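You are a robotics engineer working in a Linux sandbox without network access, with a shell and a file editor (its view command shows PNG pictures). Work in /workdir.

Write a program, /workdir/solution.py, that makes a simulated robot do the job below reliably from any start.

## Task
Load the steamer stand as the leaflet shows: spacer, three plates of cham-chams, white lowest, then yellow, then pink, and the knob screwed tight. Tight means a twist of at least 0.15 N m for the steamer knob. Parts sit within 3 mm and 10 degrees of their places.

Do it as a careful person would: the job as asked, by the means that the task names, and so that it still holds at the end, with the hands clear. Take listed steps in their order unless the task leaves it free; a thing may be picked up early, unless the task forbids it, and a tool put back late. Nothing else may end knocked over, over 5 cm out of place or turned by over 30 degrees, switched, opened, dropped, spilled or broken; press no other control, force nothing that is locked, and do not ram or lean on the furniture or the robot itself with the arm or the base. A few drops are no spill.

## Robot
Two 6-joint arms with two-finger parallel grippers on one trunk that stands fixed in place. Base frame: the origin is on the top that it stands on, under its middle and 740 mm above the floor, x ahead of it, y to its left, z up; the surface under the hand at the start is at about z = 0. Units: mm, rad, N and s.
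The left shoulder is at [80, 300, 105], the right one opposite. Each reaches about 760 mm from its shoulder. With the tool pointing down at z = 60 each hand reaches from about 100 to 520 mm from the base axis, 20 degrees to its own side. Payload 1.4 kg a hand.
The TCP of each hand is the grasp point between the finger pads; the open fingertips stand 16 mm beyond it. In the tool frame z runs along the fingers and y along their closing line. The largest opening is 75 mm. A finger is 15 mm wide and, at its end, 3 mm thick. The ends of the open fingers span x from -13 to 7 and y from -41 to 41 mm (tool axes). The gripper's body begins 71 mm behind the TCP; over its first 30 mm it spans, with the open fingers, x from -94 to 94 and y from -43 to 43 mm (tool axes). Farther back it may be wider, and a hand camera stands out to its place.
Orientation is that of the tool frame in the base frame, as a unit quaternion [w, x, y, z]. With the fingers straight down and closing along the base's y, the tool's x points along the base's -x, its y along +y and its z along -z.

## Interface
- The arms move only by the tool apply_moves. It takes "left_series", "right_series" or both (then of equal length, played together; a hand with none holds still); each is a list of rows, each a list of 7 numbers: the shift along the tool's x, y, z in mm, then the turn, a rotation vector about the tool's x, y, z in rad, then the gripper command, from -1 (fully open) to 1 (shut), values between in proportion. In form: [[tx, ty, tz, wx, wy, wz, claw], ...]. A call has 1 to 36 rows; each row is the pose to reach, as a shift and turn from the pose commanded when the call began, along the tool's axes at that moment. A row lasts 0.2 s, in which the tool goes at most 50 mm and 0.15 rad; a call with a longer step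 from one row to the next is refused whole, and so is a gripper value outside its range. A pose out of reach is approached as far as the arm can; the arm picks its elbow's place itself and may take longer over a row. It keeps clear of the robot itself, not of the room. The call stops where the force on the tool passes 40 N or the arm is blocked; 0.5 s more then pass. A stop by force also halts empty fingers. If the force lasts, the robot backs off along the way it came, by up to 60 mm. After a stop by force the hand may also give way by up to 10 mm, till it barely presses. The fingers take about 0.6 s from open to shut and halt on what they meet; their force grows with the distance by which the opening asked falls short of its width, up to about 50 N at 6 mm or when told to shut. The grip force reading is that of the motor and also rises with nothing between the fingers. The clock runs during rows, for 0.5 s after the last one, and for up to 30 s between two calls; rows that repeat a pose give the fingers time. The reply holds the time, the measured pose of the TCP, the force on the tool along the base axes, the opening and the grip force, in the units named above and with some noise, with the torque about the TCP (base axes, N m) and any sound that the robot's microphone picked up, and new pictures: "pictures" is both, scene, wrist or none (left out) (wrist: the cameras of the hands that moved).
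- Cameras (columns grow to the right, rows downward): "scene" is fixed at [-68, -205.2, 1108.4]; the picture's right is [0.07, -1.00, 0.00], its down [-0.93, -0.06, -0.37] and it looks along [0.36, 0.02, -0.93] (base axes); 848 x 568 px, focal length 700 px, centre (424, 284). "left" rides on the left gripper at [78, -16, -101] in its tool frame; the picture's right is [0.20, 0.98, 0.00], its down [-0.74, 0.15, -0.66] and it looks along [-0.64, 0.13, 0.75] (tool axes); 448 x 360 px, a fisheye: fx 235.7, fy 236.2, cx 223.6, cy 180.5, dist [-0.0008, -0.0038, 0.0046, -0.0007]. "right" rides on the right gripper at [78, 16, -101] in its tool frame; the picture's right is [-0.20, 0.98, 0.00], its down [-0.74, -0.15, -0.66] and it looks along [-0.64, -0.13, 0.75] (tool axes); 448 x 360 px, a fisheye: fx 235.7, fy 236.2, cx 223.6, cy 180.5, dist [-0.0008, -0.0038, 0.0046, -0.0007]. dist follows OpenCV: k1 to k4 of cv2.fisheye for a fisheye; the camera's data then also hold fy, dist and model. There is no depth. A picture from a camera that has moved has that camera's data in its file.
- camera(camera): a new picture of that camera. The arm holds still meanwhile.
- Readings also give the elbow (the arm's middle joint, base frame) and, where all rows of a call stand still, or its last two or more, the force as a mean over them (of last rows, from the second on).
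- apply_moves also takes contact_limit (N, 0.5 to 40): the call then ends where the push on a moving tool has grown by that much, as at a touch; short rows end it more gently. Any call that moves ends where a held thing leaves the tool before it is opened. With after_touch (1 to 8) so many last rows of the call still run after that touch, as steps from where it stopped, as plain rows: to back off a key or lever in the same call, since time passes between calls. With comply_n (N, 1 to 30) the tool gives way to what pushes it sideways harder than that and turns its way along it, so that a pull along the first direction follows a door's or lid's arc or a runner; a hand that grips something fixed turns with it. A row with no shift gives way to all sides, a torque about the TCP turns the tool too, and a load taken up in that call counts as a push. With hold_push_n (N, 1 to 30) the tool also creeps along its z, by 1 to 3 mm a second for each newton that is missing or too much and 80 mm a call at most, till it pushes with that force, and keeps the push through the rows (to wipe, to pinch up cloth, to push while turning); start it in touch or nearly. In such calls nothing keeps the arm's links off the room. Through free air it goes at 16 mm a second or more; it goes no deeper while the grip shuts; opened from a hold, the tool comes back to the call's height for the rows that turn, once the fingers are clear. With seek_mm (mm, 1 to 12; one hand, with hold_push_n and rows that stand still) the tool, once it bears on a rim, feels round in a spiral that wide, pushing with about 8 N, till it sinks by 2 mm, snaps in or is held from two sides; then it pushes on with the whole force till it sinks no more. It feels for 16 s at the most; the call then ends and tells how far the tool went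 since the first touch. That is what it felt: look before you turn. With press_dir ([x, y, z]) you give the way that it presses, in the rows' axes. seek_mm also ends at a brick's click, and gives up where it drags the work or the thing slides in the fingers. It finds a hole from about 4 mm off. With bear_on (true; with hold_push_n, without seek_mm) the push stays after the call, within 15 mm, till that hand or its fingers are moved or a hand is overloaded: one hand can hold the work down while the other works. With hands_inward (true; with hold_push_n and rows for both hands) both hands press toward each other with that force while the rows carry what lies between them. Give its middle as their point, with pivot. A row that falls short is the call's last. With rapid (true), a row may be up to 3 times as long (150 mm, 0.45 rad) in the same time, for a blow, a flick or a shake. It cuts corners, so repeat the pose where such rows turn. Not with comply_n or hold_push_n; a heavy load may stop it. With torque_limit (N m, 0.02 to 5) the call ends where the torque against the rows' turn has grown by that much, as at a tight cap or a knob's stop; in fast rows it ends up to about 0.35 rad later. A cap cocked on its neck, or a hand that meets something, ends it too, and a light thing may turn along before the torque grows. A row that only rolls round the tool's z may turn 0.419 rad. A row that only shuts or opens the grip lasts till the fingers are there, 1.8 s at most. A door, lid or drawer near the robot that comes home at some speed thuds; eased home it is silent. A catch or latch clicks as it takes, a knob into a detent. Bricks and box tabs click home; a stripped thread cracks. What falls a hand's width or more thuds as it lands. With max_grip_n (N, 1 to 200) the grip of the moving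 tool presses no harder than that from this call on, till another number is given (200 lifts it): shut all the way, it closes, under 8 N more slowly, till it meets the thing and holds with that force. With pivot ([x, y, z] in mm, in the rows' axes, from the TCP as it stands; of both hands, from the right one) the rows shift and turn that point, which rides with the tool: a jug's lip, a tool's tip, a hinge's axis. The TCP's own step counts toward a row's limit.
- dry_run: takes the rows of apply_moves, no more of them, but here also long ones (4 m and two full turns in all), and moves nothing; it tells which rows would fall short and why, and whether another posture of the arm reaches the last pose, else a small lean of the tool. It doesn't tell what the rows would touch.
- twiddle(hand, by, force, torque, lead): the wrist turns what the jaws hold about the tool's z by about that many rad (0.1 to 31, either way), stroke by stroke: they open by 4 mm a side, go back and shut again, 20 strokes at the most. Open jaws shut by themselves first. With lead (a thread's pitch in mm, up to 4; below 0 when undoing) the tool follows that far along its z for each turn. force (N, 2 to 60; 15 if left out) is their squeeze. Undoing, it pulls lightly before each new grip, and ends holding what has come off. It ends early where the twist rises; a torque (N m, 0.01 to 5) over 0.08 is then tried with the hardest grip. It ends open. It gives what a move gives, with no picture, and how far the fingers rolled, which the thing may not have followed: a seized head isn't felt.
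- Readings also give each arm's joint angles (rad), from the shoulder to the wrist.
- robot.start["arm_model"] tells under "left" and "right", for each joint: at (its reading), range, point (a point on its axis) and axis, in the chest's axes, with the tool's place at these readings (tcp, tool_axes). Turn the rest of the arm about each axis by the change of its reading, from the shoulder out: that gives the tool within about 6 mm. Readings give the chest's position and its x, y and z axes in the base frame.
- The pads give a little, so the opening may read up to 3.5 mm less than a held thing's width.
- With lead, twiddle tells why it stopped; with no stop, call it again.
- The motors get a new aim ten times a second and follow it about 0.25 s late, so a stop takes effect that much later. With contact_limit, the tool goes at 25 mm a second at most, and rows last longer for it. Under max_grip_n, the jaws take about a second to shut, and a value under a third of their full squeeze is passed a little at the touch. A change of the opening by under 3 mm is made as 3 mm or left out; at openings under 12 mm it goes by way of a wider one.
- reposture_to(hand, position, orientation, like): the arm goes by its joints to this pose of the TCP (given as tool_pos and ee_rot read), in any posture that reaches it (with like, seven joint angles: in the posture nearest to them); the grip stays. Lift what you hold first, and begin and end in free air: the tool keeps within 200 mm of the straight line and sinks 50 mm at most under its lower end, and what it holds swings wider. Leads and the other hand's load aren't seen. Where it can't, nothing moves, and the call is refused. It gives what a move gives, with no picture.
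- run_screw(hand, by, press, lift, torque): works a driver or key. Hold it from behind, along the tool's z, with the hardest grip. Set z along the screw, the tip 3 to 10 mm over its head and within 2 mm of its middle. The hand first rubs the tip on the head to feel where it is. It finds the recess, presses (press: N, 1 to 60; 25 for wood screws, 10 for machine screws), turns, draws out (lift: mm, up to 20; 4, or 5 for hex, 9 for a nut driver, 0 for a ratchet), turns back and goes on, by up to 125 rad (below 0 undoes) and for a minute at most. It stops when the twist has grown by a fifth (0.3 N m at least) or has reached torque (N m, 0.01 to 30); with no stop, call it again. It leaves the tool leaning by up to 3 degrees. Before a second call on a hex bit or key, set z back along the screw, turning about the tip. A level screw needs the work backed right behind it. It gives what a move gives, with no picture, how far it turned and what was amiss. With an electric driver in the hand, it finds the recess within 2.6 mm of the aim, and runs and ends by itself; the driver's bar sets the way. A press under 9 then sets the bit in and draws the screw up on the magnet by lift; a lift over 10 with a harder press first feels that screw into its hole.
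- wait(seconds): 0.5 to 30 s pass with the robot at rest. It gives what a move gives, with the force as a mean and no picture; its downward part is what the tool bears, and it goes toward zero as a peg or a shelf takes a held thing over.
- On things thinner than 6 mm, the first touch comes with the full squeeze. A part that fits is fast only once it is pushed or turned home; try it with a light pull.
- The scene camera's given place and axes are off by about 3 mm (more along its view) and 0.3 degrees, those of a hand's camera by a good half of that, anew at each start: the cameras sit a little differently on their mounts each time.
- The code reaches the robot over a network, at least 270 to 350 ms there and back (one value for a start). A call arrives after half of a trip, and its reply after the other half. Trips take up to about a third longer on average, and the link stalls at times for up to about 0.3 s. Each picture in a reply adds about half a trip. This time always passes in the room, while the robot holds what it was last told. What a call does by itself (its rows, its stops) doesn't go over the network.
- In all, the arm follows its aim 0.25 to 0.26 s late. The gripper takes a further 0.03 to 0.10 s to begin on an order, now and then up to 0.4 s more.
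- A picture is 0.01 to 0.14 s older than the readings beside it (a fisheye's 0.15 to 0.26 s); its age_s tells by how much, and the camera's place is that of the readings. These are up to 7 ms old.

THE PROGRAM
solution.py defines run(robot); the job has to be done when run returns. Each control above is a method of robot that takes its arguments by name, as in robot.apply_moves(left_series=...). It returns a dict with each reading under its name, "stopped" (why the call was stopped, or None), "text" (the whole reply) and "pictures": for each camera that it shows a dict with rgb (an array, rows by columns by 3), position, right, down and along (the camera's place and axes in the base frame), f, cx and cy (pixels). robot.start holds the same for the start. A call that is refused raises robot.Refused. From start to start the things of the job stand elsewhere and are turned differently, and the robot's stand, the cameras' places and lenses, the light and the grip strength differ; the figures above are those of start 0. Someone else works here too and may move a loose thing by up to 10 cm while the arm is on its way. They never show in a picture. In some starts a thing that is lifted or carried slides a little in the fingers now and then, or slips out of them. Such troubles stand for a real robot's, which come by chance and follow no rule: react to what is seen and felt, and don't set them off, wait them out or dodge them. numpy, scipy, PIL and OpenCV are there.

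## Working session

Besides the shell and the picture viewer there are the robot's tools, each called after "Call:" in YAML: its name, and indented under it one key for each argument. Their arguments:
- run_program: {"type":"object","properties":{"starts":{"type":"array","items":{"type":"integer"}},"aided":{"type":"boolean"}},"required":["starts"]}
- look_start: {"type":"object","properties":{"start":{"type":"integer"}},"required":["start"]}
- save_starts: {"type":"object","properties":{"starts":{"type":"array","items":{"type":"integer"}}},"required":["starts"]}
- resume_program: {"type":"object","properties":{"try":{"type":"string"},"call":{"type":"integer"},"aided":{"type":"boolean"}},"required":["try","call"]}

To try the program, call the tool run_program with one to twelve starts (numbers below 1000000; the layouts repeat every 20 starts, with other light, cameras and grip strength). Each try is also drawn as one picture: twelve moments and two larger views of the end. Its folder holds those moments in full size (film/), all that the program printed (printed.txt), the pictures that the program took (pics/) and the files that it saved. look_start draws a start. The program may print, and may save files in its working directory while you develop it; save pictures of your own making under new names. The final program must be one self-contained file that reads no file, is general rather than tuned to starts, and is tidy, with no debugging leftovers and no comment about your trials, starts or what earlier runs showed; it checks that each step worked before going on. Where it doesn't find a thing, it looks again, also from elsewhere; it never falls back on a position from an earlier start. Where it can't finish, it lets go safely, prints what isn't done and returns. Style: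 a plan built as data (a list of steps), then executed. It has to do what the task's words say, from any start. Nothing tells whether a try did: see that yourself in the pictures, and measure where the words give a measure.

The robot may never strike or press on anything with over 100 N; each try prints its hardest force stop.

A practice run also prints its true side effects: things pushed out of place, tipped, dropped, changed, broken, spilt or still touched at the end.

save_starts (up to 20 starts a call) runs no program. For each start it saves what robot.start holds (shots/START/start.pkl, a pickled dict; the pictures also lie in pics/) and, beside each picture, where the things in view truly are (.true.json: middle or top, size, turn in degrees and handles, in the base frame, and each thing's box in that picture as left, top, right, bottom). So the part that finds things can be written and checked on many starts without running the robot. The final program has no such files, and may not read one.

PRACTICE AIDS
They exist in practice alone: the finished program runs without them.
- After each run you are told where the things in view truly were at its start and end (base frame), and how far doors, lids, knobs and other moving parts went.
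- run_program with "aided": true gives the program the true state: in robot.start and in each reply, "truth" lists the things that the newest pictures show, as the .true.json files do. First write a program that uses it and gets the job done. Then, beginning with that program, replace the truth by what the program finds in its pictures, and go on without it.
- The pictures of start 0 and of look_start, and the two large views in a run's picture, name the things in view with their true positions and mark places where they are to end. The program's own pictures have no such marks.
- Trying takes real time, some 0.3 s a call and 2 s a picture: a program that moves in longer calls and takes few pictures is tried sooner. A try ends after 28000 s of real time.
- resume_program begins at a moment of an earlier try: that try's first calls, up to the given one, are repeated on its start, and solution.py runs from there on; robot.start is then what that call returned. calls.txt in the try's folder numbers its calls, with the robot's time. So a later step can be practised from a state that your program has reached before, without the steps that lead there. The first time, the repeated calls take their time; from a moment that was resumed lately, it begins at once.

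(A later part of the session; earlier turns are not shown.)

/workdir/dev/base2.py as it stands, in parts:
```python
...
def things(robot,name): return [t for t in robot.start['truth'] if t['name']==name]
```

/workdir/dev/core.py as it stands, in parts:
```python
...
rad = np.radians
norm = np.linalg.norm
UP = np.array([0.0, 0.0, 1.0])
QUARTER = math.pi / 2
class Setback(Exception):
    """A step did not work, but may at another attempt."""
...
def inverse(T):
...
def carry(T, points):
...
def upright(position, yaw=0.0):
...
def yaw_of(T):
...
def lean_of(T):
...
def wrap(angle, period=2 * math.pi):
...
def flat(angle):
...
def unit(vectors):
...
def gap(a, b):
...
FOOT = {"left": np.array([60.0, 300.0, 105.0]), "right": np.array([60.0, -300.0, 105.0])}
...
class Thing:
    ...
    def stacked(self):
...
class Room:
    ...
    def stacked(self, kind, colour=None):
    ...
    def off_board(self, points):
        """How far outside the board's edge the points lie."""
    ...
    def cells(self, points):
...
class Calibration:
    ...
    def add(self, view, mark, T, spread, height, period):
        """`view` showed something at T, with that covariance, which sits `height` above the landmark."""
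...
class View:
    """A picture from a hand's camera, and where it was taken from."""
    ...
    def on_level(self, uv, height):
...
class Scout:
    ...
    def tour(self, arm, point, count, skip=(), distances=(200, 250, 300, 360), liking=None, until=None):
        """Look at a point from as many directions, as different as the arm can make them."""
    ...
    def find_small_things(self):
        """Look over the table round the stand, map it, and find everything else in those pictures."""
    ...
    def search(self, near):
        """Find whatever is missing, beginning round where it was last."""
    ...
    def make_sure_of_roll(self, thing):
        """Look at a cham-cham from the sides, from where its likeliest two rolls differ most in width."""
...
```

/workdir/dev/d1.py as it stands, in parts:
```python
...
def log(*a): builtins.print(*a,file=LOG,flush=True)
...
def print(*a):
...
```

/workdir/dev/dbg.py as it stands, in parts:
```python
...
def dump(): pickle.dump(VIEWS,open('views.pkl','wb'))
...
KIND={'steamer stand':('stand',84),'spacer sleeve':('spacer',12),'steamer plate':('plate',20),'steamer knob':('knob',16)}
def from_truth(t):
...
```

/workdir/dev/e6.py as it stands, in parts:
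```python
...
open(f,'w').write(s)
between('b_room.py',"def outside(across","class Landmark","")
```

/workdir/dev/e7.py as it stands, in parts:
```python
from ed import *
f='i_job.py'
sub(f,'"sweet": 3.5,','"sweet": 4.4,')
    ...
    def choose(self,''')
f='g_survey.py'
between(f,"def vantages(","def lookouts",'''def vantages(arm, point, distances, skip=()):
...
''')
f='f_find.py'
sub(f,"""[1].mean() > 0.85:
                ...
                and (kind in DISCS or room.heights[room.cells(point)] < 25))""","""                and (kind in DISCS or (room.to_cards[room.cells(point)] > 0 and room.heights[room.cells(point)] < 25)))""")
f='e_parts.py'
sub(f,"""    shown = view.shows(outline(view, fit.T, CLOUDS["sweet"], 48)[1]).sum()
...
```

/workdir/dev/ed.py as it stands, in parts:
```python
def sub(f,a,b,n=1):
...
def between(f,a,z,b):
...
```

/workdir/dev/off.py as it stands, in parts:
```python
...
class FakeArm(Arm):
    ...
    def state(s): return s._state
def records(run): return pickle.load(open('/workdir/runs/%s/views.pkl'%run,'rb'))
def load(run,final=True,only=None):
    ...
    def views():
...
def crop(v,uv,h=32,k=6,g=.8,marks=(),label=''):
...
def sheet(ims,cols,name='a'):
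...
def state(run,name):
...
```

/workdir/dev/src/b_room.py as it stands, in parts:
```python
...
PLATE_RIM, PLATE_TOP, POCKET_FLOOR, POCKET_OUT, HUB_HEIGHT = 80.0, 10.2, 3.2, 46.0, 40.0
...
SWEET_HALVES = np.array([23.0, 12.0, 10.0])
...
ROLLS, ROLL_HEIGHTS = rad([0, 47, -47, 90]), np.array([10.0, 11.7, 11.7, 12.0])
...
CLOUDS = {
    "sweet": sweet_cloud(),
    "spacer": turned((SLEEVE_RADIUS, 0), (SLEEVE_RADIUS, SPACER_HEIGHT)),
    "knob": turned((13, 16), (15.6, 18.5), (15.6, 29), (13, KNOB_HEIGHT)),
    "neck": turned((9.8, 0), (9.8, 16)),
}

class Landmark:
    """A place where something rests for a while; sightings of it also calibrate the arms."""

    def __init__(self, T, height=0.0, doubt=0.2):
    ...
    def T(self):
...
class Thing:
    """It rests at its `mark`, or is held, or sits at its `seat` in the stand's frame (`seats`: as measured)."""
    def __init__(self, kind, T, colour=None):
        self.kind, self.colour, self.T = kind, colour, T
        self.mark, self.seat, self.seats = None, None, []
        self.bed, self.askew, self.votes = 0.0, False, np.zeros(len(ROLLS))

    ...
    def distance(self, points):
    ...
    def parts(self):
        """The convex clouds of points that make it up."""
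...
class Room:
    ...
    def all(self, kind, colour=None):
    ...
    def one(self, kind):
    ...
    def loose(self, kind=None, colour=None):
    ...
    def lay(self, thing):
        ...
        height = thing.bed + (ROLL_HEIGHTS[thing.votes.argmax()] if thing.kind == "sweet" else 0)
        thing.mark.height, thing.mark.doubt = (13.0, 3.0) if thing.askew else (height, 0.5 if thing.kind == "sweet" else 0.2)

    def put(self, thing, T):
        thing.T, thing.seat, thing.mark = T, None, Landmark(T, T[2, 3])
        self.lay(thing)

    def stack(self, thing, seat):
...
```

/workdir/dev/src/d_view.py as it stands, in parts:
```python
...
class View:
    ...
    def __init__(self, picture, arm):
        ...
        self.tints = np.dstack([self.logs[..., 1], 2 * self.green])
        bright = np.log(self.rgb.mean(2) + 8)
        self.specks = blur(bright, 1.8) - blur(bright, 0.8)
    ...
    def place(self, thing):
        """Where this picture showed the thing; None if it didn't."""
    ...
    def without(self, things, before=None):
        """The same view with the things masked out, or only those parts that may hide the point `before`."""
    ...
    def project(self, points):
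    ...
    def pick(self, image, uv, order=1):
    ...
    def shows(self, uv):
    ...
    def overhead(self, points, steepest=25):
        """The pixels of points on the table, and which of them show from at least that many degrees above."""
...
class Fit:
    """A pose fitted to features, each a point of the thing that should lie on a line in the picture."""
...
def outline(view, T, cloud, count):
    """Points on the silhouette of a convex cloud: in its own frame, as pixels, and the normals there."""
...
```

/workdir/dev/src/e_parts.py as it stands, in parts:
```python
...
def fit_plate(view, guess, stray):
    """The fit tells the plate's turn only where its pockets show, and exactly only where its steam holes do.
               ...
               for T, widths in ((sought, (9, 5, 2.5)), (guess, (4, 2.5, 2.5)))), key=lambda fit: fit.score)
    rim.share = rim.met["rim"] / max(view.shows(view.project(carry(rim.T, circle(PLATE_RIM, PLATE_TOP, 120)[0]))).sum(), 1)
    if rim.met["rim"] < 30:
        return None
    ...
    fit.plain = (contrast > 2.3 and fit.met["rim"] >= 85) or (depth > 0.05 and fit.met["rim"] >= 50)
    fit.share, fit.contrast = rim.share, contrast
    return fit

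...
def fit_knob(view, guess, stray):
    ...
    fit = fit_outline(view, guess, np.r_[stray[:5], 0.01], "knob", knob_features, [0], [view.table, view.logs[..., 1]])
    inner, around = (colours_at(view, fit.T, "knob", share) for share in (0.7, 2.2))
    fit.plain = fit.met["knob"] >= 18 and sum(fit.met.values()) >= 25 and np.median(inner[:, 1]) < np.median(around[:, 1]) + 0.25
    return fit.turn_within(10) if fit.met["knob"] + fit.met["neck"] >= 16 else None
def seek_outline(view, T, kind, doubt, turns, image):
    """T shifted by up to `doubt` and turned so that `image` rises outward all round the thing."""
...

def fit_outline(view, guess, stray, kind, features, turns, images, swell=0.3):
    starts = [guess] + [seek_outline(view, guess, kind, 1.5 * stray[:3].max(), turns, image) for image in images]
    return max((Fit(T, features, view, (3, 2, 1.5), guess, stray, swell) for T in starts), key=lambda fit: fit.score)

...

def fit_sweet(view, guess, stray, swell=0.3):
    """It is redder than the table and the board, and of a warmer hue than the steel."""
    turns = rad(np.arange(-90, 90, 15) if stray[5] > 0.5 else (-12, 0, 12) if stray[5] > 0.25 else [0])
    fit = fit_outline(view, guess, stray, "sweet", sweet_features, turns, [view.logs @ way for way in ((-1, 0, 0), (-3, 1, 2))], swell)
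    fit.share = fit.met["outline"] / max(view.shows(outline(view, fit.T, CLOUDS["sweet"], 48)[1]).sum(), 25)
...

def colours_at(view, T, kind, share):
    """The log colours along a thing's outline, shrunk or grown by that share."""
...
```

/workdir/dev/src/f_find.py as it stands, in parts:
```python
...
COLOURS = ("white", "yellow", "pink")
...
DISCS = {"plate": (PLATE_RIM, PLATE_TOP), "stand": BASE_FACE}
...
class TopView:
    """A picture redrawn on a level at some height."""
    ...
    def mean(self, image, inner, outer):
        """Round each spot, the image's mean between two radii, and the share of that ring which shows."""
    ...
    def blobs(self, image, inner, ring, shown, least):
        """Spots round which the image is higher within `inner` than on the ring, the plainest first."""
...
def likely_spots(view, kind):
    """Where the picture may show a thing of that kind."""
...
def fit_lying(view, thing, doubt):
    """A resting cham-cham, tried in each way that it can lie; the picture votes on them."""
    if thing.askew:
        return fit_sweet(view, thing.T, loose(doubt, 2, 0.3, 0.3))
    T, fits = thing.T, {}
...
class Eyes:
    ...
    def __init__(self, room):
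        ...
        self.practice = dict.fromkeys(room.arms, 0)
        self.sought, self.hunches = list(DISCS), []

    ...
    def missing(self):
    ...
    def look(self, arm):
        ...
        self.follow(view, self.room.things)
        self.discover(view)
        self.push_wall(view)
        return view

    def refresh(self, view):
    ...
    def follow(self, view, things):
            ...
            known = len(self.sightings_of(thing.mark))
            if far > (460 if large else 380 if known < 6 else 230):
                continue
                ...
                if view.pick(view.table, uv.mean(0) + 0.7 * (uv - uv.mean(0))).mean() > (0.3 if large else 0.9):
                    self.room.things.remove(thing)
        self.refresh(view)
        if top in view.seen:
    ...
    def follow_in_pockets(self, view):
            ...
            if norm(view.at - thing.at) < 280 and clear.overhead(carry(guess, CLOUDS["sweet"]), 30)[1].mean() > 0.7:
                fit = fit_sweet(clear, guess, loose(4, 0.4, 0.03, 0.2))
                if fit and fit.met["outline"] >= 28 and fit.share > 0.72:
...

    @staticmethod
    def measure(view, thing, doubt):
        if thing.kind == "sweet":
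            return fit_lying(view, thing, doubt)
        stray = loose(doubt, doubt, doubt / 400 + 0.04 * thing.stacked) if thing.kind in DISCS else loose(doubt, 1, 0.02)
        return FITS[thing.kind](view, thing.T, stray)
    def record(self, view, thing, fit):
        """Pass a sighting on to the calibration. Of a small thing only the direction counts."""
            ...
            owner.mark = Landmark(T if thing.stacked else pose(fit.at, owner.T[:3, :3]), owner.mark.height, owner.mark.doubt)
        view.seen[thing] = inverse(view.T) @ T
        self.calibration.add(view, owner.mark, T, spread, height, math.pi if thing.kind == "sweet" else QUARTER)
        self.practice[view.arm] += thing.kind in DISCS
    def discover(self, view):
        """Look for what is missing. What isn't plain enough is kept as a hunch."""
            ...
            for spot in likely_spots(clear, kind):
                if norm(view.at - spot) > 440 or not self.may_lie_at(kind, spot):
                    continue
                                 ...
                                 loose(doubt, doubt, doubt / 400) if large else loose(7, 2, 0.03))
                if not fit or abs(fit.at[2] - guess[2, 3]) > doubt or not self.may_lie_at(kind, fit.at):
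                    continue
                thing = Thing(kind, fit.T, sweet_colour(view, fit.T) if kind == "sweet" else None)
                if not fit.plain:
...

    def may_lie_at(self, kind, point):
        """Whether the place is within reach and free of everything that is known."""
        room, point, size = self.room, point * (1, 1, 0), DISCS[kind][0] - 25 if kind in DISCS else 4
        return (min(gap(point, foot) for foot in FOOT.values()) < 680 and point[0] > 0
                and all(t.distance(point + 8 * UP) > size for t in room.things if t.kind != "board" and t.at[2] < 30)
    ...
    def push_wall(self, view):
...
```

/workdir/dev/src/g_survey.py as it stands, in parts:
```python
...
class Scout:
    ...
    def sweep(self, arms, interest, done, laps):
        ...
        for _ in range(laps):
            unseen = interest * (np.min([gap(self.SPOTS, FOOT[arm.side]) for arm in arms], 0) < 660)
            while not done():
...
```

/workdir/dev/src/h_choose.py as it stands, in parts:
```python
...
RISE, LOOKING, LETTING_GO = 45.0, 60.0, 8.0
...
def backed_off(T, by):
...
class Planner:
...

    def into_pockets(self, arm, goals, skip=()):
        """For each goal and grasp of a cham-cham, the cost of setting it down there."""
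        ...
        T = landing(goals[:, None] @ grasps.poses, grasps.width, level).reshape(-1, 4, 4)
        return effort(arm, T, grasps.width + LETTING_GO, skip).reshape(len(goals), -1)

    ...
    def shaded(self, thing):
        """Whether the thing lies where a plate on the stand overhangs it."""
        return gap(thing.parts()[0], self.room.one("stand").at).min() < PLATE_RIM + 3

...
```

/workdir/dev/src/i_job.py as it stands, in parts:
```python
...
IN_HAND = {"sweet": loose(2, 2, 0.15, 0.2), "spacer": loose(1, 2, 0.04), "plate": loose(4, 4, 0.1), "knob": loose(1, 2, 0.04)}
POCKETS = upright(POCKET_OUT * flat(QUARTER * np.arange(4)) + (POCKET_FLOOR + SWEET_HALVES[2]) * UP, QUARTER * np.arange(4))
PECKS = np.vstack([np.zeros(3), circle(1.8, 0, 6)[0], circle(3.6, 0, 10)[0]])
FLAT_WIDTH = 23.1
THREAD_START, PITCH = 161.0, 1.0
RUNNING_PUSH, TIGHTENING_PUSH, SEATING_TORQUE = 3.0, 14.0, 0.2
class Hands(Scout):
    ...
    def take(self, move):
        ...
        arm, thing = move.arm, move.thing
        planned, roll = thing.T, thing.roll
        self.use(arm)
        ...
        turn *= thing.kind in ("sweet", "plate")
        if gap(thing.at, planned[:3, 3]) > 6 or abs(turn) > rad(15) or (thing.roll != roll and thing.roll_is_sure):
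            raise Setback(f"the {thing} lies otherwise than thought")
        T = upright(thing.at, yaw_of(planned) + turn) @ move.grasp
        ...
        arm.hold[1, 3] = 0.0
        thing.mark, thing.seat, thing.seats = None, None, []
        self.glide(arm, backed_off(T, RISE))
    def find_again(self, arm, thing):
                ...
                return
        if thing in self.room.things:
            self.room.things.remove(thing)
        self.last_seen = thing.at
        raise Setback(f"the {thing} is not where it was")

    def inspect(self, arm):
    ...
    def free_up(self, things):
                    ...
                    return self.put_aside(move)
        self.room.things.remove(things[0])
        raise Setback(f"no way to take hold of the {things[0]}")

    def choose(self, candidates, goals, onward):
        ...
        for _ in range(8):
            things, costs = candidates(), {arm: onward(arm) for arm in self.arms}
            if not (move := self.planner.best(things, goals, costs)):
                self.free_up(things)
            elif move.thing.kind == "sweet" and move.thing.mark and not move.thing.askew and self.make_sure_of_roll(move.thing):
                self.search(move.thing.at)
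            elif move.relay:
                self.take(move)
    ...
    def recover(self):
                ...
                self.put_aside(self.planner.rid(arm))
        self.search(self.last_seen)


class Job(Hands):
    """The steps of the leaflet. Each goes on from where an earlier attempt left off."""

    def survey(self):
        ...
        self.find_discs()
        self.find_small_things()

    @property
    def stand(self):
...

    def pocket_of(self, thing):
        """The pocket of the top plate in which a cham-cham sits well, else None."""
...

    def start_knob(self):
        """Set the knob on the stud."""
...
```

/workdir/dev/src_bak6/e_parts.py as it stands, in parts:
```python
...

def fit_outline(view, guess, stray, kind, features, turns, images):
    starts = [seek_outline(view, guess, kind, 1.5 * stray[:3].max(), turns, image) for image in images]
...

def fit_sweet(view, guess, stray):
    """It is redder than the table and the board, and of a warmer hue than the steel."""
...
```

```bash
cd /workdir/dev; cat > e1.py <<'E'
from ed import *
sub('d_view.py','''        bright = np.log(''','''        self.warm = np.where(self.soft[..., 0] < 248, self.logs @ np.float32([3, -1, -2]), -1.2)
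        bright = np.log(''')
sub('e_parts.py','''    starts = [guess] + [seek_outline(view, guess, kind, 1.5 * stray[:3].max(), turns, image) for image in images]
    return max((Fit(T, features, view, (3, 2, 1.5), guess, stray, swell) for T in starts), key=lambda fit: fit.score)''',
'''    starts = [guess] + [seek_outline(view, guess, kind, 1.5 * stray[:3].max(), turns, image) for image in images]
    return max((Fit(T, features, view, (3, 2, 1.5), guess, stray) for T in starts), key=lambda fit: fit.score)''')
sub('e_parts.py','turns, images, swell=0.3):','turns, images):')
sub('e_parts.py','def fit_sweet(view, guess, stray, swell=0.3):','def fit_sweet(view, guess, stray):')
sub('e_parts.py','[view.logs @ way for way in ((-1, 0, 0), (-3, 1, 2))], swell)','[-view.logs[..., 0], -view.warm])')
sub('e_parts.py','''    rim.share = rim.met["rim"] / max(view.shows(view.project(carry(rim.T, circle(PLATE_RIM, PLATE_TOP, 120)[0]))).sum(), 1)
''','')
sub('e_parts.py','''    fit.share, fit.contrast = rim.share, contrast
''','')
between('e_parts.py','def colours_at(','FITS =','''def fit_on_plate(view, guess, stray, plate):
    """Unlike an empty pocket, a cham-cham is smooth, and warmer than the steel round it."""
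    fit = fit_sweet(view, guess, stray)
    if not fit or fit.met["outline"] < 24:
        return None
    uv = np.vstack([scaled_outline(view, fit.T, "sweet", share) for share in np.linspace(0.1, 0.65, 8)])
    steel = view.pick(view.warm, view.project(carry(plate, circle(PLATE_RIM - 10, PLATE_TOP, 24)[0])))
    smooth = np.quantile(view.pick(view.specks, uv) * view.shows(uv), 0.97) < 0.045
    return fit if smooth and np.median(view.pick(view.warm, uv)) > np.quantile(steel, 0.2) + 0.3 else None


def scaled_outline(view, T, kind, share):
    uv = outline(view, T, CLOUDS[kind], 24)[1]
    return uv.mean(0) + share * (uv - uv.mean(0))


def sweet_colour(view, T):
    red, green, blue = np.median(view.pick(view.logs, scaled_outline(view, T, "sweet", 0.55)), axis=0)
    return "yellow" if green - blue > 0.2 else "pink" if red + blue - 2 * green > 0.2 else "white"


''')
sub('e_parts.py','''    inner, around = (colours_at(view, fit.T, "knob", share) for share in (0.7, 2.2))
    fit.plain = fit.met["knob"] >= 18 and sum(fit.met.values()) >= 25 and np.median(inner[:, 1]) < np.median(around[:, 1]) + 0.25''',
'''    inner, around = (np.median(view.pick(view.logs[..., 1], scaled_outline(view, fit.T, "knob", share))) for share in (0.7, 2.2))
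    fit.plain = fit.met["knob"] >= 18 and sum(fit.met.values()) >= 25 and inner < around + 0.25''')
# room
sub('b_room.py','''

class Landmark:''','''POCKETS = upright(POCKET_OUT * flat(QUARTER * np.arange(4)) + (POCKET_FLOOR + SWEET_HALVES[2]) * UP, QUARTER * np.arange(4))


class Landmark:''')
sub('i_job.py','''POCKETS = upright(POCKET_OUT * flat(QUARTER * np.arange(4)) + (POCKET_FLOOR + SWEET_HALVES[2]) * UP, QUARTER * np.arange(4))
''','')
sub('b_room.py','self.bed, self.askew, self.votes = 0.0, False, np.zeros(len(ROLLS))','self.bed, self.plate, self.askew, self.votes = 0.0, None, False, np.zeros(len(ROLLS))')
sub('b_room.py','''        thing.mark.height, thing.mark.doubt = (13.0, 3.0) if thing.askew else (height, 0.5 if thing.kind == "sweet" else 0.2)
''','''        thing.mark.height, thing.mark.doubt = (13.0, 3.0) if thing.askew else (height, 0.5 if thing.kind == "sweet" else 0.2)
        if thing.plate:
            pockets = carry(thing.plate.T, POCKETS[:, :3, 3])
            thing.askew, sunk = True, gap(pockets, thing.at).min() < 6
            thing.mark.height, thing.mark.doubt = (pockets[0, 2], 1.0) if sunk else (pockets[0, 2] + 6, 3.0)
''')
sub('b_room.py','''    def put(self, thing, T):
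        thing.T, thing.seat, thing.mark = T, None, Landmark(T, T[2, 3])''','''    def put(self, thing, T, plate=None):
        thing.T, thing.seat, thing.mark, thing.plate = T, None, Landmark(T, T[2, 3]), plate''')
# eyes
sub('f_find.py','''    if thing.askew:
        return fit_sweet(''','''    if thing.plate:
        return fit_on_plate(view, thing.T, loose(doubt, 2, 0.2, 0.3), thing.plate.T)
    if thing.askew:
        return fit_sweet(''')
sub('f_find.py','if far > (460 if large else 380 if known < 6 else 230):','if far > (300 if thing is top else 460 if large else 380 if known < 6 else 230):')
between('f_find.py','                fit = fit_sweet(clear, guess, loose(4, 0.4','    @staticmethod\n    def measure','''                if fit := fit_on_plate(clear, guess, loose(4, 0.4, 0.03, 0.2), view.place(room.top)):
                    thing.seats.append(inverse(frame) @ fit.T)
                    x, y, turn = np.median([[*seat[:2, 3], wrap(yaw_of(seat) - yaw_of(thing.seat))] for seat in thing.seats[-3:]], 0)
                    room.stack(thing, upright((x, y, thing.seat[2, 3]), yaw_of(thing.seat) + turn))

''')
sub('f_find.py','doubt / 400 + 0.04 * thing.stacked','doubt / 400 + 0.02 * thing.stacked')
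between('f_find.py','                thing = Thing(kind, fit.T, sweet_colour','    def may_lie_at','''                if fit.plain:
                    self.adopt(view, kind, fit, guess[2, 3])
                else:
                    self.hunches.append(Thing(kind, fit.T))

    def discover_on_plates(self, view):
        """A cham-cham that was dropped or badly laid may lie on a plate."""
        clear = view.without(self.room.all("sweet"))
        for plate in [thing for thing in view.seen if thing.kind == "plate" and norm(view.at - thing.at) < 300]:
            for spot in TopView(clear, plate.at[2] + 18).blobs(view.warm, 9, (20, 28), 0.7, 0.25)[:8]:
                if 15 < gap(spot, plate.at) < PLATE_RIM and all(t.distance(spot) > 4 for t in self.room.all("sweet")):
                    fit = fit_on_plate(clear, upright(spot), loose(7, 3, 0.1), plate.T)
                    if fit and fit.share > 0.7:
                        self.adopt(view, "sweet", fit, fit.at[2], plate)

    def adopt(self, view, kind, fit, height, plate=None):
        thing = Thing(kind, fit.T, sweet_colour(view, fit.T) if kind == "sweet" else None)
        if (kind, thing.colour) in self.missing():
            self.room.put(thing, upright([*fit.at[:2], height], yaw_of(fit.T)), plate)
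            self.room.things.append(thing)
            self.room.found_at += [fit.at] * (not plate)
            self.record(view, thing, fit)
            self.refresh(view)

''')
sub('f_find.py','''        self.discover(view)
        self.push_wall(view)''','''        self.discover(view)
        if self.dropped and any(kind == "sweet" for kind, _ in self.missing()):
            self.discover_on_plates(view)
        self.push_wall(view)''')
sub('f_find.py','self.sought, self.hunches = list(DISCS), []','self.sought, self.hunches, self.dropped = list(DISCS), [], False')
sub('h_choose.py','''        return gap(thing.parts()[0], self.room.one("stand").at).min() < PLATE_RIM + 3''','''        return not thing.plate and gap(thing.parts()[0], self.room.one("stand").at).min() < PLATE_RIM + 3''')
E
python3 e1.py; python3 build.py dbg.py d1.py
cat > t66.py <<'E'
exec(open('/workdir/dev/topset.py').read())
res=[]; ims=[]; tight=[]
for run,i,v,clear,top,th,tr in cases(RUNS):
    if norm(v.at-top.at)>300: continue
    fit=fit_plate(clear,top.T,loose(7.2,7.2,0.018+0.02))
    if not fit or not tr: continue
    P=upright(fit.at,yaw_of(tr.T))
    C=[from_truth(t) for t in v.rec['truth'] if 'cham' in t['name'] and gap(t['centre'],top.at)<60 and 5<t['centre'][2]-top.at[2]<20]
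    cl=v.without([o for o in th if o.kind=='sweet' and not (gap(o.at,top.at)<70 and 5<o.at[2]-top.at[2]<20)]); found=[]
    for spot in TopView(cl,top.at[2]+18).blobs(v.warm,9,(20,28),.7,.25)[:8]:
        if 15<gap(spot,top.at)<80:
            f=fit_on_plate(cl,upright(spot),loose(7,3,.1),P)
            if f and f.share>.7:
                x=next((c for c in C if gap(c.at,f.at)<12),None); col=sweet_colour(v,f.T)
                if x and col==x.colour: found.append(x); res.append((x.colour,1,norm(np.cross(f.at-x.at,unit(x.at-v.at))),abs(np.degrees(wrap(yaw_of(f.T)-yaw_of(x.T),math.pi)))))
                else: ims.append(crop(v,v.project(f.at),44,2.4,1,[(outline(v,f.T,CLOUDS['sweet'],20)[1],(0,0,255))],'%s %d %s %.2f'%(run[9:],i,col,f.share)))
    for x in C:
        if cl.overhead(carry(x.T,CLOUDS['sweet']),30)[1].mean()>.9:
            if x not in found: res.append((x.colour,0,0,0))
    for k in range(4):
        guess=P@POCKETS[k]; x=next((c for c in C if gap(c.at,guess[:3,3])<12),None)
        if not x and any(o.kind=='sweet' and norm(o.at-guess[:3,3])<12 for o in th): continue
        c2=v.without([o for o in th if not(o.kind=='sweet' and norm(o.at-guess[:3,3])<12)],guess[:3,3])
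        if 110<norm(v.at-guess[:3,3])<280 and c2.overhead(carry(guess,CLOUDS['sweet']),30)[1].mean()>.7:
            f=fit_on_plate(c2,guess,loose(4,.4,.03,.2),P); D=f and x and inverse(P@inverse(tr.T)@x.T)@f.T
            tight.append((x.colour if x else 'empty',bool(f),norm(D[:2,3]) if f and x else 0,abs(np.degrees(wrap(yaw_of(D),math.pi))) if f and x else 0))
for R in (res,tight):
  for c in COLOURS+('empty',):
    a=np.array([x[1:] for x in R if x[0]==c]+[(1,0,0)]); print(c,len(a)-1,a[:,0].sum()-1,*np.quantile(a[a[:,0]>0,1:],[.5,.9,.97,1],axis=0).T)
print(len(ims)); ims and sheet(ims[:24],6)
E
python3 t66.py
```

```text
white 132 90.0 [0.98 1.75 2.13 4.05] [0.94 3.73 6.16 9.23]
yellow 56 49.0 [1.19 3.23 4.56 5.25] [ 2.16  8.98 14.98 25.51]
pink 11 9.0 [1.37 2.69 4.67 5.52] [ 2.67 13.61 14.04 14.23]
empty 0 0 [0. 0. 0. 0.] [0. 0. 0. 0.]
white 117 113.0 [0.86 1.61 1.87 2.93] [0.52 1.91 2.99 5.17]
yellow 69 67.0 [0.79 1.43 1.88 2.04] [0.86 2.43 4.4  5.77]
pink 11 11.0 [0.51 1.32 1.53 1.61] [0.41 0.96 0.98 0.98]
empty 243 0 [0. 0. 0. 0.] [0. 0. 0. 0.]
10
```

View /workdir/dev/v/a.png

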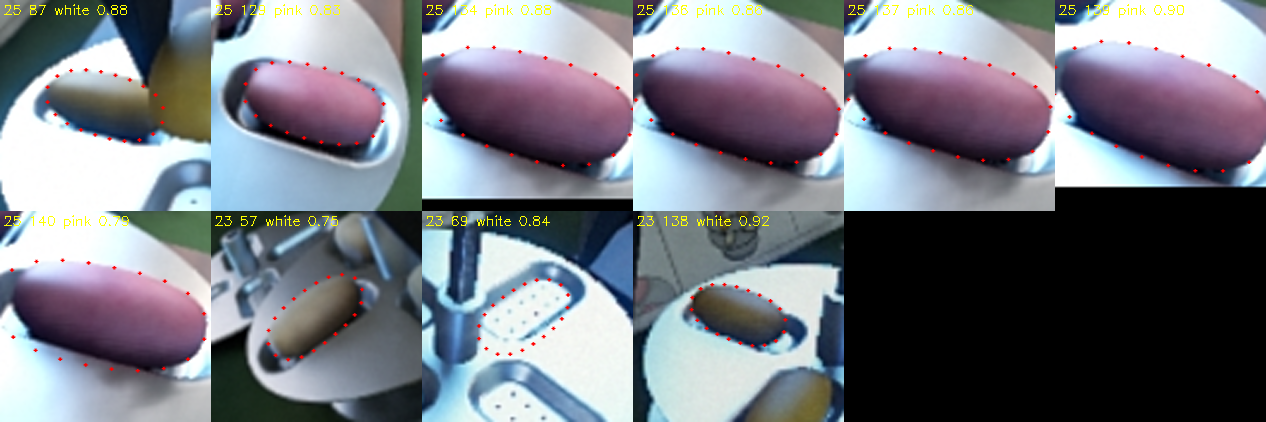

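```bash
cd /workdir/dev; cat > e1.py <<'E'
from ed import *
between('e_parts.py','''    uv = np.vstack([scaled_outline(view, fit.T, "sweet", share) for''','def scaled_outline','''    inner = cv2.fillConvexPoly(0 * view.free, scaled_outline(view, fit.T, "sweet", 0.62).round().astype("int32"), 1) & view.free > 0
    steel = view.pick(view.warm, view.project(carry(plate, circle(PLATE_RIM - 10, PLATE_TOP, 24)[0])))
    smooth = inner.any() and np.quantile(view.specks[inner], 0.99) < 0.055
    return fit if smooth and np.median(view.warm[inner]) > np.quantile(steel, 0.2) + 0.3 else None


''')
sub('f_find.py','self.sought, self.hunches, self.dropped = list(DISCS), [], False','self.sought, self.hunches, self.anywhere = list(DISCS), [], False')
sub('f_find.py','if self.dropped and any(','if self.anywhere and any(')
sub('i_job.py','''        self.find_small_things()
''','''        self.find_small_things()
        self.eyes.anywhere = True
''')
sub('i_job.py','''        self.search(self.last_seen)
''','''        self.search(self.last_seen)
        for thing in self.room.loose("sweet"):
            if thing.plate:
                self.shift(thing)
''')
between('i_job.py','    def pocket_of(','    def start_knob','''    def sits_well(self, thing):
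        """Whether a cham-cham has been seen to lie true in a pocket of the top plate."""
        off = inverse(self.room.top.seat @ POCKETS) @ thing.seat
        return thing.seats and ((norm(off[:, :2, 3], axis=1) < 2.4) & (np.abs(wrap(yaw_of(off), math.pi)) < rad(7))).any()

    def check_seat(self, thing):
        """One that does not sit well, seen from several sides, counts as loose again."""
        for arm in sorted(self.arms, key=lambda arm: arm.parked):
            if not (self.sits_well(thing) or len(thing.seats) >= 3):
                self.tour(arm, thing.at, 4, [thing], (190, 230), until=lambda view: self.sits_well(thing) or len(thing.seats) >= 3)
        if not self.sits_well(thing):
            self.room.put(thing, thing.T, self.room.top)
            if not thing.seats:
                self.forget(thing)
            raise Setback(f"a {thing} does not sit in its pocket")

    def fill(self, colour):
        """Lay the four cham-chams of a colour in the top plate's pockets."""
        room, top = self.room, self.room.top
        while True:
            laid = room.stacked("sweet", colour)
            for thing in laid:
                self.check_seat(thing)
            if len(laid) == len(POCKETS):
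                return
            empty = np.array([P for P in POCKETS if all(gap((top.T @ P)[:3, 3], other.at) > 20 for other in laid)])
            pockets = np.concatenate([empty, empty @ upright((0, 0, 0), math.pi)])
            move = self.choose(lambda: room.loose("sweet", colour), top.T @ pockets,
                               lambda arm: self.planner.into_pockets(arm, top.T @ pockets))
            pocket = inverse(top.T) @ move.goal
            self.take(move)

            def goal_in(view):
                plate = view.place(top) if top in view.seen else top.T
                return plate @ pocket, plate[2, 3] + PLATE_TOP

            T = self.set_down(move, goal_in)
            room.stack(move.thing, top.seat @ pocket)
            move.arm.width = LOOKING
            self.glide(move.arm, backed_off(T, RISE))
            self.eyes.look(move.arm)

''')
sub('h_choose.py','def into_pockets(self, arm, goals, skip=()):','def into_pockets(self, arm, goals):')
sub('h_choose.py','grasps.width + LETTING_GO, skip).reshape(len(goals), -1)','grasps.width + LETTING_GO).reshape(len(goals), -1)')
sub('i_job.py','''        if thing in self.room.things:
            self.room.things.remove(thing)
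        self.last_seen = thing.at
        raise Setback(f"the {thing} is not where it was")
''','''        self.forget(thing)
        raise Setback(f"the {thing} is not where it was")

    def forget(self, thing):
        """It will be sought again, first round where it was."""
        self.room.things, self.last_seen = [t for t in self.room.things if t is not thing], thing.at
''')
sub('i_job.py','''        self.room.things.remove(things[0])
''','''        self.forget(things[0])
''')
sub('i_job.py','''                self.room.things.remove(thing)
                self.last_seen, arm.held = arm.T[:3, 3], None''','''                thing.T, arm.held = arm.T, None
                self.forget(thing)''')
sub('i_job.py','''        thing.mark, thing.seat, thing.seats = None, None, []''','''        thing.mark, thing.seats = None, []''')
sub('i_job.py','''            things, costs = candidates(), {arm: onward(arm) for arm in self.arms}
''','''            self.search(self.last_seen)
            things, costs = candidates(), {arm: onward(arm) for arm in self.arms}
''')
sub('i_job.py','''            elif move.thing.kind == "sweet" and move.thing.mark and not move.thing.askew and self.make_sure_of_roll(move.thing):
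                self.search(move.thing.at)
''','''            elif move.thing.kind == "sweet" and not move.thing.askew and self.make_sure_of_roll(move.thing):
                self.last_seen = move.thing.at
''')
E
python3 e1.py; python3 build.py dbg.py d1.py; python3 t66.py; cat > t67.py <<'E'
exec(open('/workdir/dev/off.py').read())
ALL=pickle.load(open('alltruth.pkl','rb'))
V=load('032_start20'); p=np.array([367,-512,12.]); ims=[]
job=state('032_start20',[f[:-4] for f in __import__('os').listdir('../runs/032_start20') if f.startswith('fail')][0]); room=job.room
print('heights',room.heights[room.cells(p)],room.to_cards[room.cells(p)],room.off_board(p))
S=[(norm(v.at-p),i) for i,v in enumerate(V) if v.overhead(p[None],25)[1][0]]
for d,i in sorted(S)[:11]:
    v=V[i]; f=fit_sweet(v,upright(p),loose(7,2,.03)); sp=likely_spots(v,'sweet'); print(i,round(d),f and (f.met,f.at.round()),gap(sp,p).min().round()); ims.append(crop(v,v.project(p),60,1.8,.8,label='%d %.0f'%(i,d)))
H=cv2.applyColorMap((room.heights*5).astype('uint8'),2); i,j=room.cells(p); cv2.circle(H,(int(j),int(i)),3,(255,255,255),1); ims.append(H[60:170,40:150])
sheet(ims,6)
E
python3 t67.py
```

```text
white 132 89.0 [0.98 1.76 2.13 4.05] [0.93 3.78 6.16 9.23]
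yellow 56 49.0 [1.19 3.23 4.56 5.25] [ 2.16  8.98 14.98 25.51]
pink 11 9.0 [1.37 2.69 4.67 5.52] [ 2.67 13.61 14.04 14.23]
empty 0 0 [0. 0. 0. 0.] [0. 0. 0. 0.]
white 117 113.0 [0.86 1.61 1.87 2.93] [0.52 1.91 2.99 5.17]
yellow 69 66.0 [0.79 1.38 1.88 2.04] [0.85 2.44 4.43 5.77]
pink 11 11.0 [0.51 1.32 1.53 1.61] [0.41 0.96 0.98 0.98]
empty 243 0 [0. 0. 0. 0.] [0. 0. 0. 0.]
9
heights 0.0 180.0 12.0
35 158 ({'outline': 26}, array([ 365., -508.,   12.])) 6.0
30 169 ({'outline': 27}, array([ 369., -507.,   13.])) 9.0
27 198 ({'outline': 33}, array([ 369., -507.,   12.])) 6.0
79 207 ({'outline': 32}, array([ 364., -509.,   11.])) 5.0
59 229 ({'outline': 33}, array([ 367., -510.,   10.])) 7.0
88 233 ({'outline': 43}, array([ 370., -508.,   12.])) 8.0
26 239 ({'outline': 32}, array([ 366., -507.,   12.])) 8.0
58 253 ({'outline': 32}, array([ 369., -507.,   12.])) 8.0
77 265 ({'outline': 34}, array([ 367., -509.,   11.])) 9.0
5 282 ({'outline': 28}, array([ 366., -508.,   12.])) 7.0
19 283 None 9.0
```

View /workdir/dev/v/a.png

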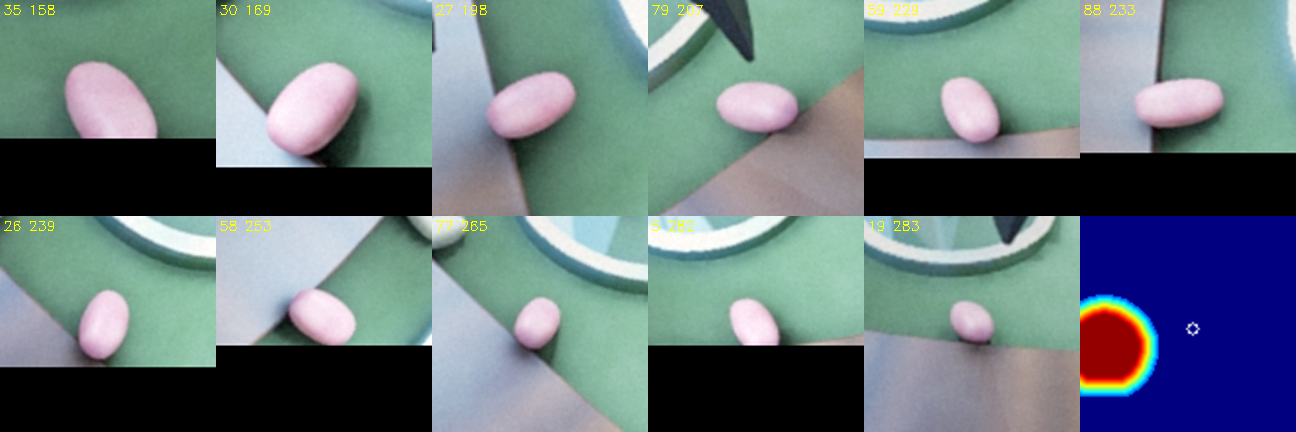

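```bash
cd /workdir/dev; cat > t67.py <<'E'
exec(open('/workdir/dev/off.py').read())
V=load('032_start20'); p=np.array([367,-512,12.])
S=[(norm(v.at-p),i) for i,v in enumerate(V) if v.overhead(p[None],25)[1][0]]
for d,i in sorted(S)[:11]:
    v=V[i]; g=upright(v.on_level(v.project(p),10)); f=fit_sweet(v,g,loose(7,2,.03)); f2=fit_sweet(v,g,loose(7,3,.3)); f3=f and fit_sweet(v,f.T,loose(3,3,.3,.2))
    r,gr,b=np.median(v.pick(v.logs,scaled_outline(v,(f or f2).T,'sweet',.55)),axis=0) if f or f2 else (0,0,0)
    print(i,round(d),*[x and (x.met['outline'],round(x.share,2),x.at.round().tolist(),round(np.degrees(lean_of(x.T)))) for x in (f,f2,f3)],f and sweet_colour(v,f.T),round(r+b-2*gr,2),round(gr-b,2))
E
python3 t67.py; cat ../runs/032_start20/log.txt; python3 -c "
import pickle
A=pickle.load(open('alltruth.pkl','rb'))
print([t for t in A[0] if abs(t['centre'][1]+510)<10])"
```

```text
35 158 (27, np.float64(0.93), [365.0, -509.0, 11.0], 0) (32, np.float64(1.0), [367.0, -511.0, 12.0], 20) (32, np.float64(1.0), [367.0, -510.0, 13.0], 21) pink 0.29 -0.11
30 169 None (45, np.float64(0.94), [368.0, -510.0, 14.0], 27) None None 0.24 -0.1
27 198 (35, np.float64(0.73), [370.0, -508.0, 9.0], 1) (48, np.float64(1.0), [369.0, -510.0, 12.0], 22) (48, np.float64(1.0), [369.0, -510.0, 11.0], 23) pink 0.29 -0.12
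79 207 (33, np.float64(0.69), [364.0, -511.0, 9.0], 0) (48, np.float64(1.0), [366.0, -513.0, 10.0], 22) (48, np.float64(1.0), [366.0, -513.0, 11.0], 22) pink 0.26 -0.11
59 229 (36, np.float64(0.75), [367.0, -511.0, 8.0], 4) (48, np.float64(1.0), [368.0, -512.0, 11.0], 24) (48, np.float64(1.0), [368.0, -512.0, 11.0], 24) white 0.2 -0.08
88 233 (47, np.float64(0.98), [371.0, -507.0, 10.0], 1) (47, np.float64(0.98), [370.0, -508.0, 12.0], 7) (45, np.float64(0.94), [370.0, -508.0, 11.0], 9) white 0.18 -0.07
26 239 (32, np.float64(0.82), [366.0, -509.0, 10.0], 0) (48, np.float64(1.0), [368.0, -512.0, 11.0], 24) (48, np.float64(1.0), [368.0, -512.0, 12.0], 25) pink 0.26 -0.11
58 253 (26, np.float64(0.62), [370.0, -508.0, 9.0], 1) (40, np.float64(0.95), [369.0, -510.0, 12.0], 24) (41, np.float64(0.98), [370.0, -510.0, 11.0], 22) pink 0.24 -0.09
77 265 (33, np.float64(0.69), [367.0, -510.0, 9.0], 2) (48, np.float64(1.0), [369.0, -513.0, 11.0], 27) (48, np.float64(1.0), [369.0, -512.0, 12.0], 28) pink 0.24 -0.09
5 282 (29, np.float64(0.94), [367.0, -508.0, 10.0], 0) (35, np.float64(1.03), [368.0, -511.0, 10.0], 23) (34, np.float64(1.0), [368.0, -511.0, 11.0], 24) white 0.18 -0.07
19 283 None (37, np.float64(0.77), [367.0, -515.0, 9.0], 15) None None 0.29 -0.12
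== 0 [0 v0 t0] find the parts
!! [207 v90 t696] STUCK cannot find the pink cham-cham
[{'name': 'white cham-cham', 'centre': [471.0, -519.0, 12.0], 'size': [46.0, 24.0, 20.0], 'yaw': -85.0, 'tilt': 14, 'foot_top_z': [-3.0, 27.0]}, {'name': 'pink cham-cham', 'centre': [367.0, -512.0, 16.0], 'size': [46.0, 24.0, 20.0], 'yaw': -68.0, 'tilt': 29, 'foot_top_z': [-6.0, 37.0]}]
```

```bash
cd /workdir/dev; ls -d ../runs/0{1,2,3}*/views.pkl | sed 's/..\/runs\///; s/\/views.pkl//' | tr '\n' ' '; cat > t68.py <<'E'
exec(open('/workdir/dev/off.py').read())
import glob
ALL=pickle.load(open('alltruth.pkl','rb')); out=[]; done=set()
for f in sorted(glob.glob('../runs/0[123]*/views.pkl'))[::-1]:
    run=f.split('/')[2]; st=int(run.split('start')[1])
    if run<'014' or st in done: continue
    try: V=records(run)
    except Exception as e: continue
    if len(V)<14 or V[0]['time']>40: continue
    done.add(st); n=min(len(V),26); E={r['side']:r['errors'] for r in V[:n]}
    for i,r in enumerate(V[:n]):
        v=View(r['pic'],FakeArm(r,E[r['side']]))
        for j,t in enumerate(ALL[st%20]):
            if 'cham' not in t['name']: continue
            x=from_truth(t)
            if norm(v.at-x.at)<380 and v.overhead(carry(x.T,CLOUDS['sweet']),25)[1].mean()>.9:
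                fit=fit_sweet(v,x.T,loose(7,2,.2,.2))
                if fit and fit.met['outline']>=35:
                    c=np.median(v.pick(v.logs,scaled_outline(v,fit.T,'sweet',.55)),axis=0); out.append((st,r['side'],j,x.colour,*c,i))
pickle.dump(out,open('hues.pkl','wb'))
E
time python3 t68.py; cat > t69.py <<'E'
import pickle,numpy as np
out=pickle.load(open('hues.pkl','rb'))
for st in sorted({o[0] for o in out}):
    s=''
    for c in('white','pink','yellow'):
        a=np.array([o[4:7] for o in out if o[0]==st and o[3]==c]); 
        if not len(a): continue
        m=a@(1,-2,1); y=a@(0,1,-1); s+=' %s n%2d m[%.2f %.2f %.2f] y[%.2f %.2f]'%(c[0],len(a),m.min(),np.median(m),m.max(),y.min(),y.max())
    print(st,s)
E
python3 t69.py
```

```text
010_start5 011_start5 012_start5 013_start5 014_start5 015_start5 016_start5 017_start5 018_start0 018_start16 018_start7 018_start9 019_start20 019_start27 019_start29 019_start36 020_start21 020_start22 020_start23 020_start24 020_start25 020_start26 020_start28 020_start30 021_start25 022_start25 026_start25 027_start20 027_start21 027_start22 027_start23 032_start20 032_start21 032_start22 032_start32 032_start36 032_start39 0  w n12 m[-0.07 -0.05 -0.01] y[-0.26 0.06] p n 8 m[0.49 0.53 0.64] y[-0.22 -0.13] y n14 m[-0.66 -0.50 -0.37] y[0.51 0.80]
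7  w n20 m[-0.16 -0.12 -0.06] y[-0.07 -0.03] p n11 m[0.22 0.42 0.53] y[-0.27 -0.13] y n14 m[-0.79 -0.56 -0.39] y[0.37 0.77]
9  w n12 m[-0.15 -0.13 -0.11] y[-0.06 0.00] p n 9 m[0.34 0.46 0.53] y[-0.25 -0.19] y n18 m[-0.73 -0.63 -0.43] y[0.45 0.74]
16  w n12 m[-0.18 -0.16 -0.12] y[0.01 0.06] p n11 m[0.42 0.52 0.59] y[-0.22 -0.16] y n17 m[-0.74 -0.60 -0.30] y[0.35 0.86]
20  w n16 m[-0.06 -0.04 0.00] y[-0.04 0.02] p n11 m[0.23 0.29 0.42] y[-0.18 -0.09] y n19 m[-0.66 -0.38 -0.17] y[0.17 0.69]
21  w n24 m[-0.18 -0.13 -0.10] y[-0.02 0.07] p n11 m[0.34 0.43 0.49] y[-0.18 -0.13] y n11 m[-0.65 -0.61 -0.46] y[0.51 0.73]
22  w n15 m[-0.09 -0.07 -0.05] y[-0.06 -0.02] p n 9 m[0.31 0.38 0.42] y[-0.22 -0.16] y n19 m[-0.72 -0.58 -0.45] y[0.45 0.78]
23  w n17 m[-0.13 -0.07 -0.01] y[-0.02 0.05] p n11 m[0.54 0.57 0.71] y[-0.25 -0.20] y n 8 m[-0.50 -0.43 -0.36] y[0.55 0.68]
24  w n16 m[-0.14 -0.10 -0.07] y[-0.09 -0.01] p n11 m[0.13 0.55 0.60] y[-0.33 -0.24] y n16 m[-0.74 -0.61 -0.40] y[0.42 0.79]
25  w n18 m[-0.13 -0.07 -0.05] y[-0.06 0.04] p n10 m[0.46 0.50 0.71] y[-0.30 -0.19] y n20 m[-0.64 -0.51 -0.40] y[0.25 0.77]
26  w n11 m[-0.15 -0.08 -0.05] y[-0.03 0.04] p n20 m[0.41 0.53 0.65] y[-0.29 -0.14] y n29 m[-0.73 -0.52 -0.24] y[0.35 0.84]
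27  w n14 m[-0.14 -0.12 -0.09] y[-0.07 -0.01] p n 6 m[0.27 0.34 0.44] y[-0.24 -0.15] y n16 m[-0.77 -0.60 -0.41] y[0.37 0.79]
28  w n17 m[-0.08 -0.06 -0.03] y[-0.05 -0.01] p n23 m[0.30 0.47 0.74] y[-0.35 -0.13] y n15 m[-0.75 -0.62 -0.41] y[0.45 0.78]
29  w n17 m[-0.14 -0.12 -0.10] y[0.01 0.09] p n13 m[0.46 0.51 0.60] y[-0.26 -0.14] y n27 m[-0.67 -0.52 -0.35] y[0.30 0.80]
30  w n18 m[-0.16 -0.13 -0.07] y[-0.07 0.06] p n14 m[0.39 0.57 0.73] y[-0.25 -0.17] y n20 m[-0.71 -0.46 -0.28] y[0.42 0.75]
32  w n17 m[-0.08 -0.07 -0.00] y[-0.06 0.00] p n13 m[0.23 0.45 0.57] y[-0.32 -0.13] y n19 m[-0.84 -0.58 -0.43] y[0.43 0.87]
36  w n17 m[-0.15 -0.09 -0.07] y[-0.08 -0.01] p n15 m[0.31 0.39 0.59] y[-0.31 -0.16] y n17 m[-0.76 -0.67 -0.40] y[0.41 0.79]
39  w n 9 m[-0.08 -0.07 -0.05] y[-0.03 0.01] p n 9 m[0.39 0.48 0.53] y[-0.25 -0.19] y n 8 m[-0.69 -0.56 -0.34] y[0.37 0.76]
real	0m13.527s
user	0m13.278s
sys	0m0.308s
```

```bash
cd /workdir/dev; cat > e1.py <<'E'
from ed import *
between('e_parts.py','def sweet_colour(','FITS =','''def hue_of(view, T):
    """How yellow and how pink a cham-cham looks."""
    return np.median(view.pick(view.logs, scaled_outline(view, T, "sweet", 0.6)) @ [[0, 1], [1, -2], [-1, 1]], axis=0)


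def colour_of(hues):
    yellow, pink = np.median(hues, axis=0)
    return "yellow" if yellow > 0.14 else "pink" if pink > 0.09 else "white"


''')
sub('b_room.py','self.mark, self.seat, self.seats = None, None, []','self.mark, self.seat, self.seats, self.hues = None, None, [], []')
sub('f_find.py','sweet_colour(view, fit.T) if','colour_of([hue_of(view, fit.T)]) if')
sub('f_find.py','''        view.seen[thing] = inverse(view.T) @ T
''','''        if thing.kind == "sweet" and not thing.plate:
            thing.hues.append(hue_of(view, T))
            thing.colour = colour_of(thing.hues)
        view.seen[thing] = inverse(view.T) @ T
''')
sub('i_job.py','planned, roll = thing.T, thing.roll','planned, roll, colour = thing.T, thing.roll, thing.colour')
sub('i_job.py','''        if gap(thing.at, planned[:3, 3]) > 6 or abs(turn) > rad(15) or (thing.roll != roll and thing.roll_is_sure):
''','''        if (gap(thing.at, planned[:3, 3]) > 6 or abs(turn) > rad(15) or thing.colour != colour
                or (thing.roll != roll and thing.roll_is_sure)):
''')
sub('f_find.py','''                if not fit or abs(fit.at[2] - guess[2, 3]) > doubt''','''                if kind == "sweet" and not (fit and fit.plain):
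                    leaning = fit_sweet(clear, guess, loose(7, 3, 0.3))
                    fit = leaning if leaning and leaning.met["outline"] >= 42 else fit
                if not fit or abs(fit.at[2] - guess[2, 3]) > doubt''')
sub('f_find.py','if norm(view.at - spot) > 440 or','if norm(view.at - spot) > (520 if large else 440) or')
sub('f_find.py','for foot in FOOT.values()) < 680','for foot in FOOT.values()) < 780')
sub('g_survey.py','for arm in arms], 0) < 660)','for arm in arms], 0) < 720)')
E
python3 e1.py; python3 build.py dbg.py d1.py; cat > t70.py <<'E'
exec(open('/workdir/dev/off.py').read())
import os
ALL=pickle.load(open('alltruth.pkl','rb'))
for k,A in ALL.items() if isinstance(ALL,dict) else enumerate(ALL):
    P=[t['centre'][:2] for t in A if 'plate' in t['name']]; print(k,[(int(x),int(y),int(gap((x,y),FOOT['left']))) for x,y in P],[(t['name'].split()[-1] if 'cham' not in t['name'] else 'ch',int(t['centre'][0]),int(t['centre'][1])) for t in A if min(gap(t['centre'],f) for f in FOOT.values())<140 and ('cham' in t['name'] or t['name'] in KIND)])
V=load('032_start39'); p=np.array([524,828,9.])
print(len(V),[(i,int(norm(v.at-p)),v.at.round().tolist()) for i,v in enumerate(V) if v.overhead(p[None],20)[1][0]])
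job=state('032_start39',[f[:-4] for f in os.listdir('../runs/032_start39') if f.startswith('fail')][0]); print(job.room.left_wall)
E
python3 t70.py
```

```text
0 [(178, 81, 248), (247, 295, 187), (552, 55, 549)] []
1 [(208, 446, 207), (318, 695, 471), (553, 455, 516)] [('sleeve', 145, 312)]
2 [(338, 289, 278), (418, 510, 415), (577, 246, 519)] []
3 [(330, 280, 270), (356, 497, 355), (613, 262, 554)] []
4 [(238, 97, 269), (368, 337, 310), (606, 69, 592)] []
5 [(229, 271, 171), (471, 510, 461), (453, 276, 393)] []
6 [(262, 272, 203), (419, 518, 420), (530, 283, 470)] []
7 [(199, 148, 205), (446, 416, 403), (509, 177, 465)] []
8 [(239, 287, 179), (407, 499, 400), (610, 232, 554)] []
9 [(299, 373, 249), (471, 589, 502), (528, 316, 468)] []
10 [(216, 492, 247), (362, 719, 516), (592, 482, 562)] []
11 [(273, 293, 213), (518, 485, 493), (528, 250, 470)] []
12 [(163, 488, 214), (390, 704, 521), (444, 445, 410)] [('ch', 159, 229)]
13 [(203, 71, 269), (448, 290, 388), (600, -34, 634)] []
14 [(212, 255, 158), (294, 500, 307), (529, 281, 469)] []
15 [(274, 279, 215), (294, 500, 307), (588, 265, 529)] []
16 [(129, 471, 184), (359, 824, 603), (541, 584, 558)] [('sleeve', 130, 242), ('ch', 173, 328)]
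17 [(301, 23, 367), (439, 256, 381), (591, -63, 643)] []
18 [(288, 120, 290), (415, 331, 356), (550, 75, 539)] []
19 [(133, 482, 196), (524, 828, 702), (591, 503, 568)] [('sleeve', 156, 203), ('ch', 142, 334)]
80 [(0, 679, [228.0, 278.0, 278.0]), (1, 523, [341.0, 416.0, 276.0]), (8, 700, [213.0, 259.0, 275.0]), (9, 422, [316.0, 551.0, 250.0]), (18, 710, [16.0, 409.0, 277.0]), (19, 445, [261.0, 563.0, 252.0]), (20, 525, [130.0, 605.0, 275.0]), (31, 481, [310.0, 488.0, 275.0]), (32, 655, [30.0, 491.0, 277.0]), (44, 625, [198.0, 365.0, 276.0]), (46, 486, [158.0, 618.0, 251.0]), (47, 535, [359.0, 392.0, 273.0]), (63, 600, [358.0, 315.0, 274.0]), (67, 650, [98.0, 415.0, 276.0]), (76, 554, [239.0, 433.0, 274.0])]
952.3692424885725
```

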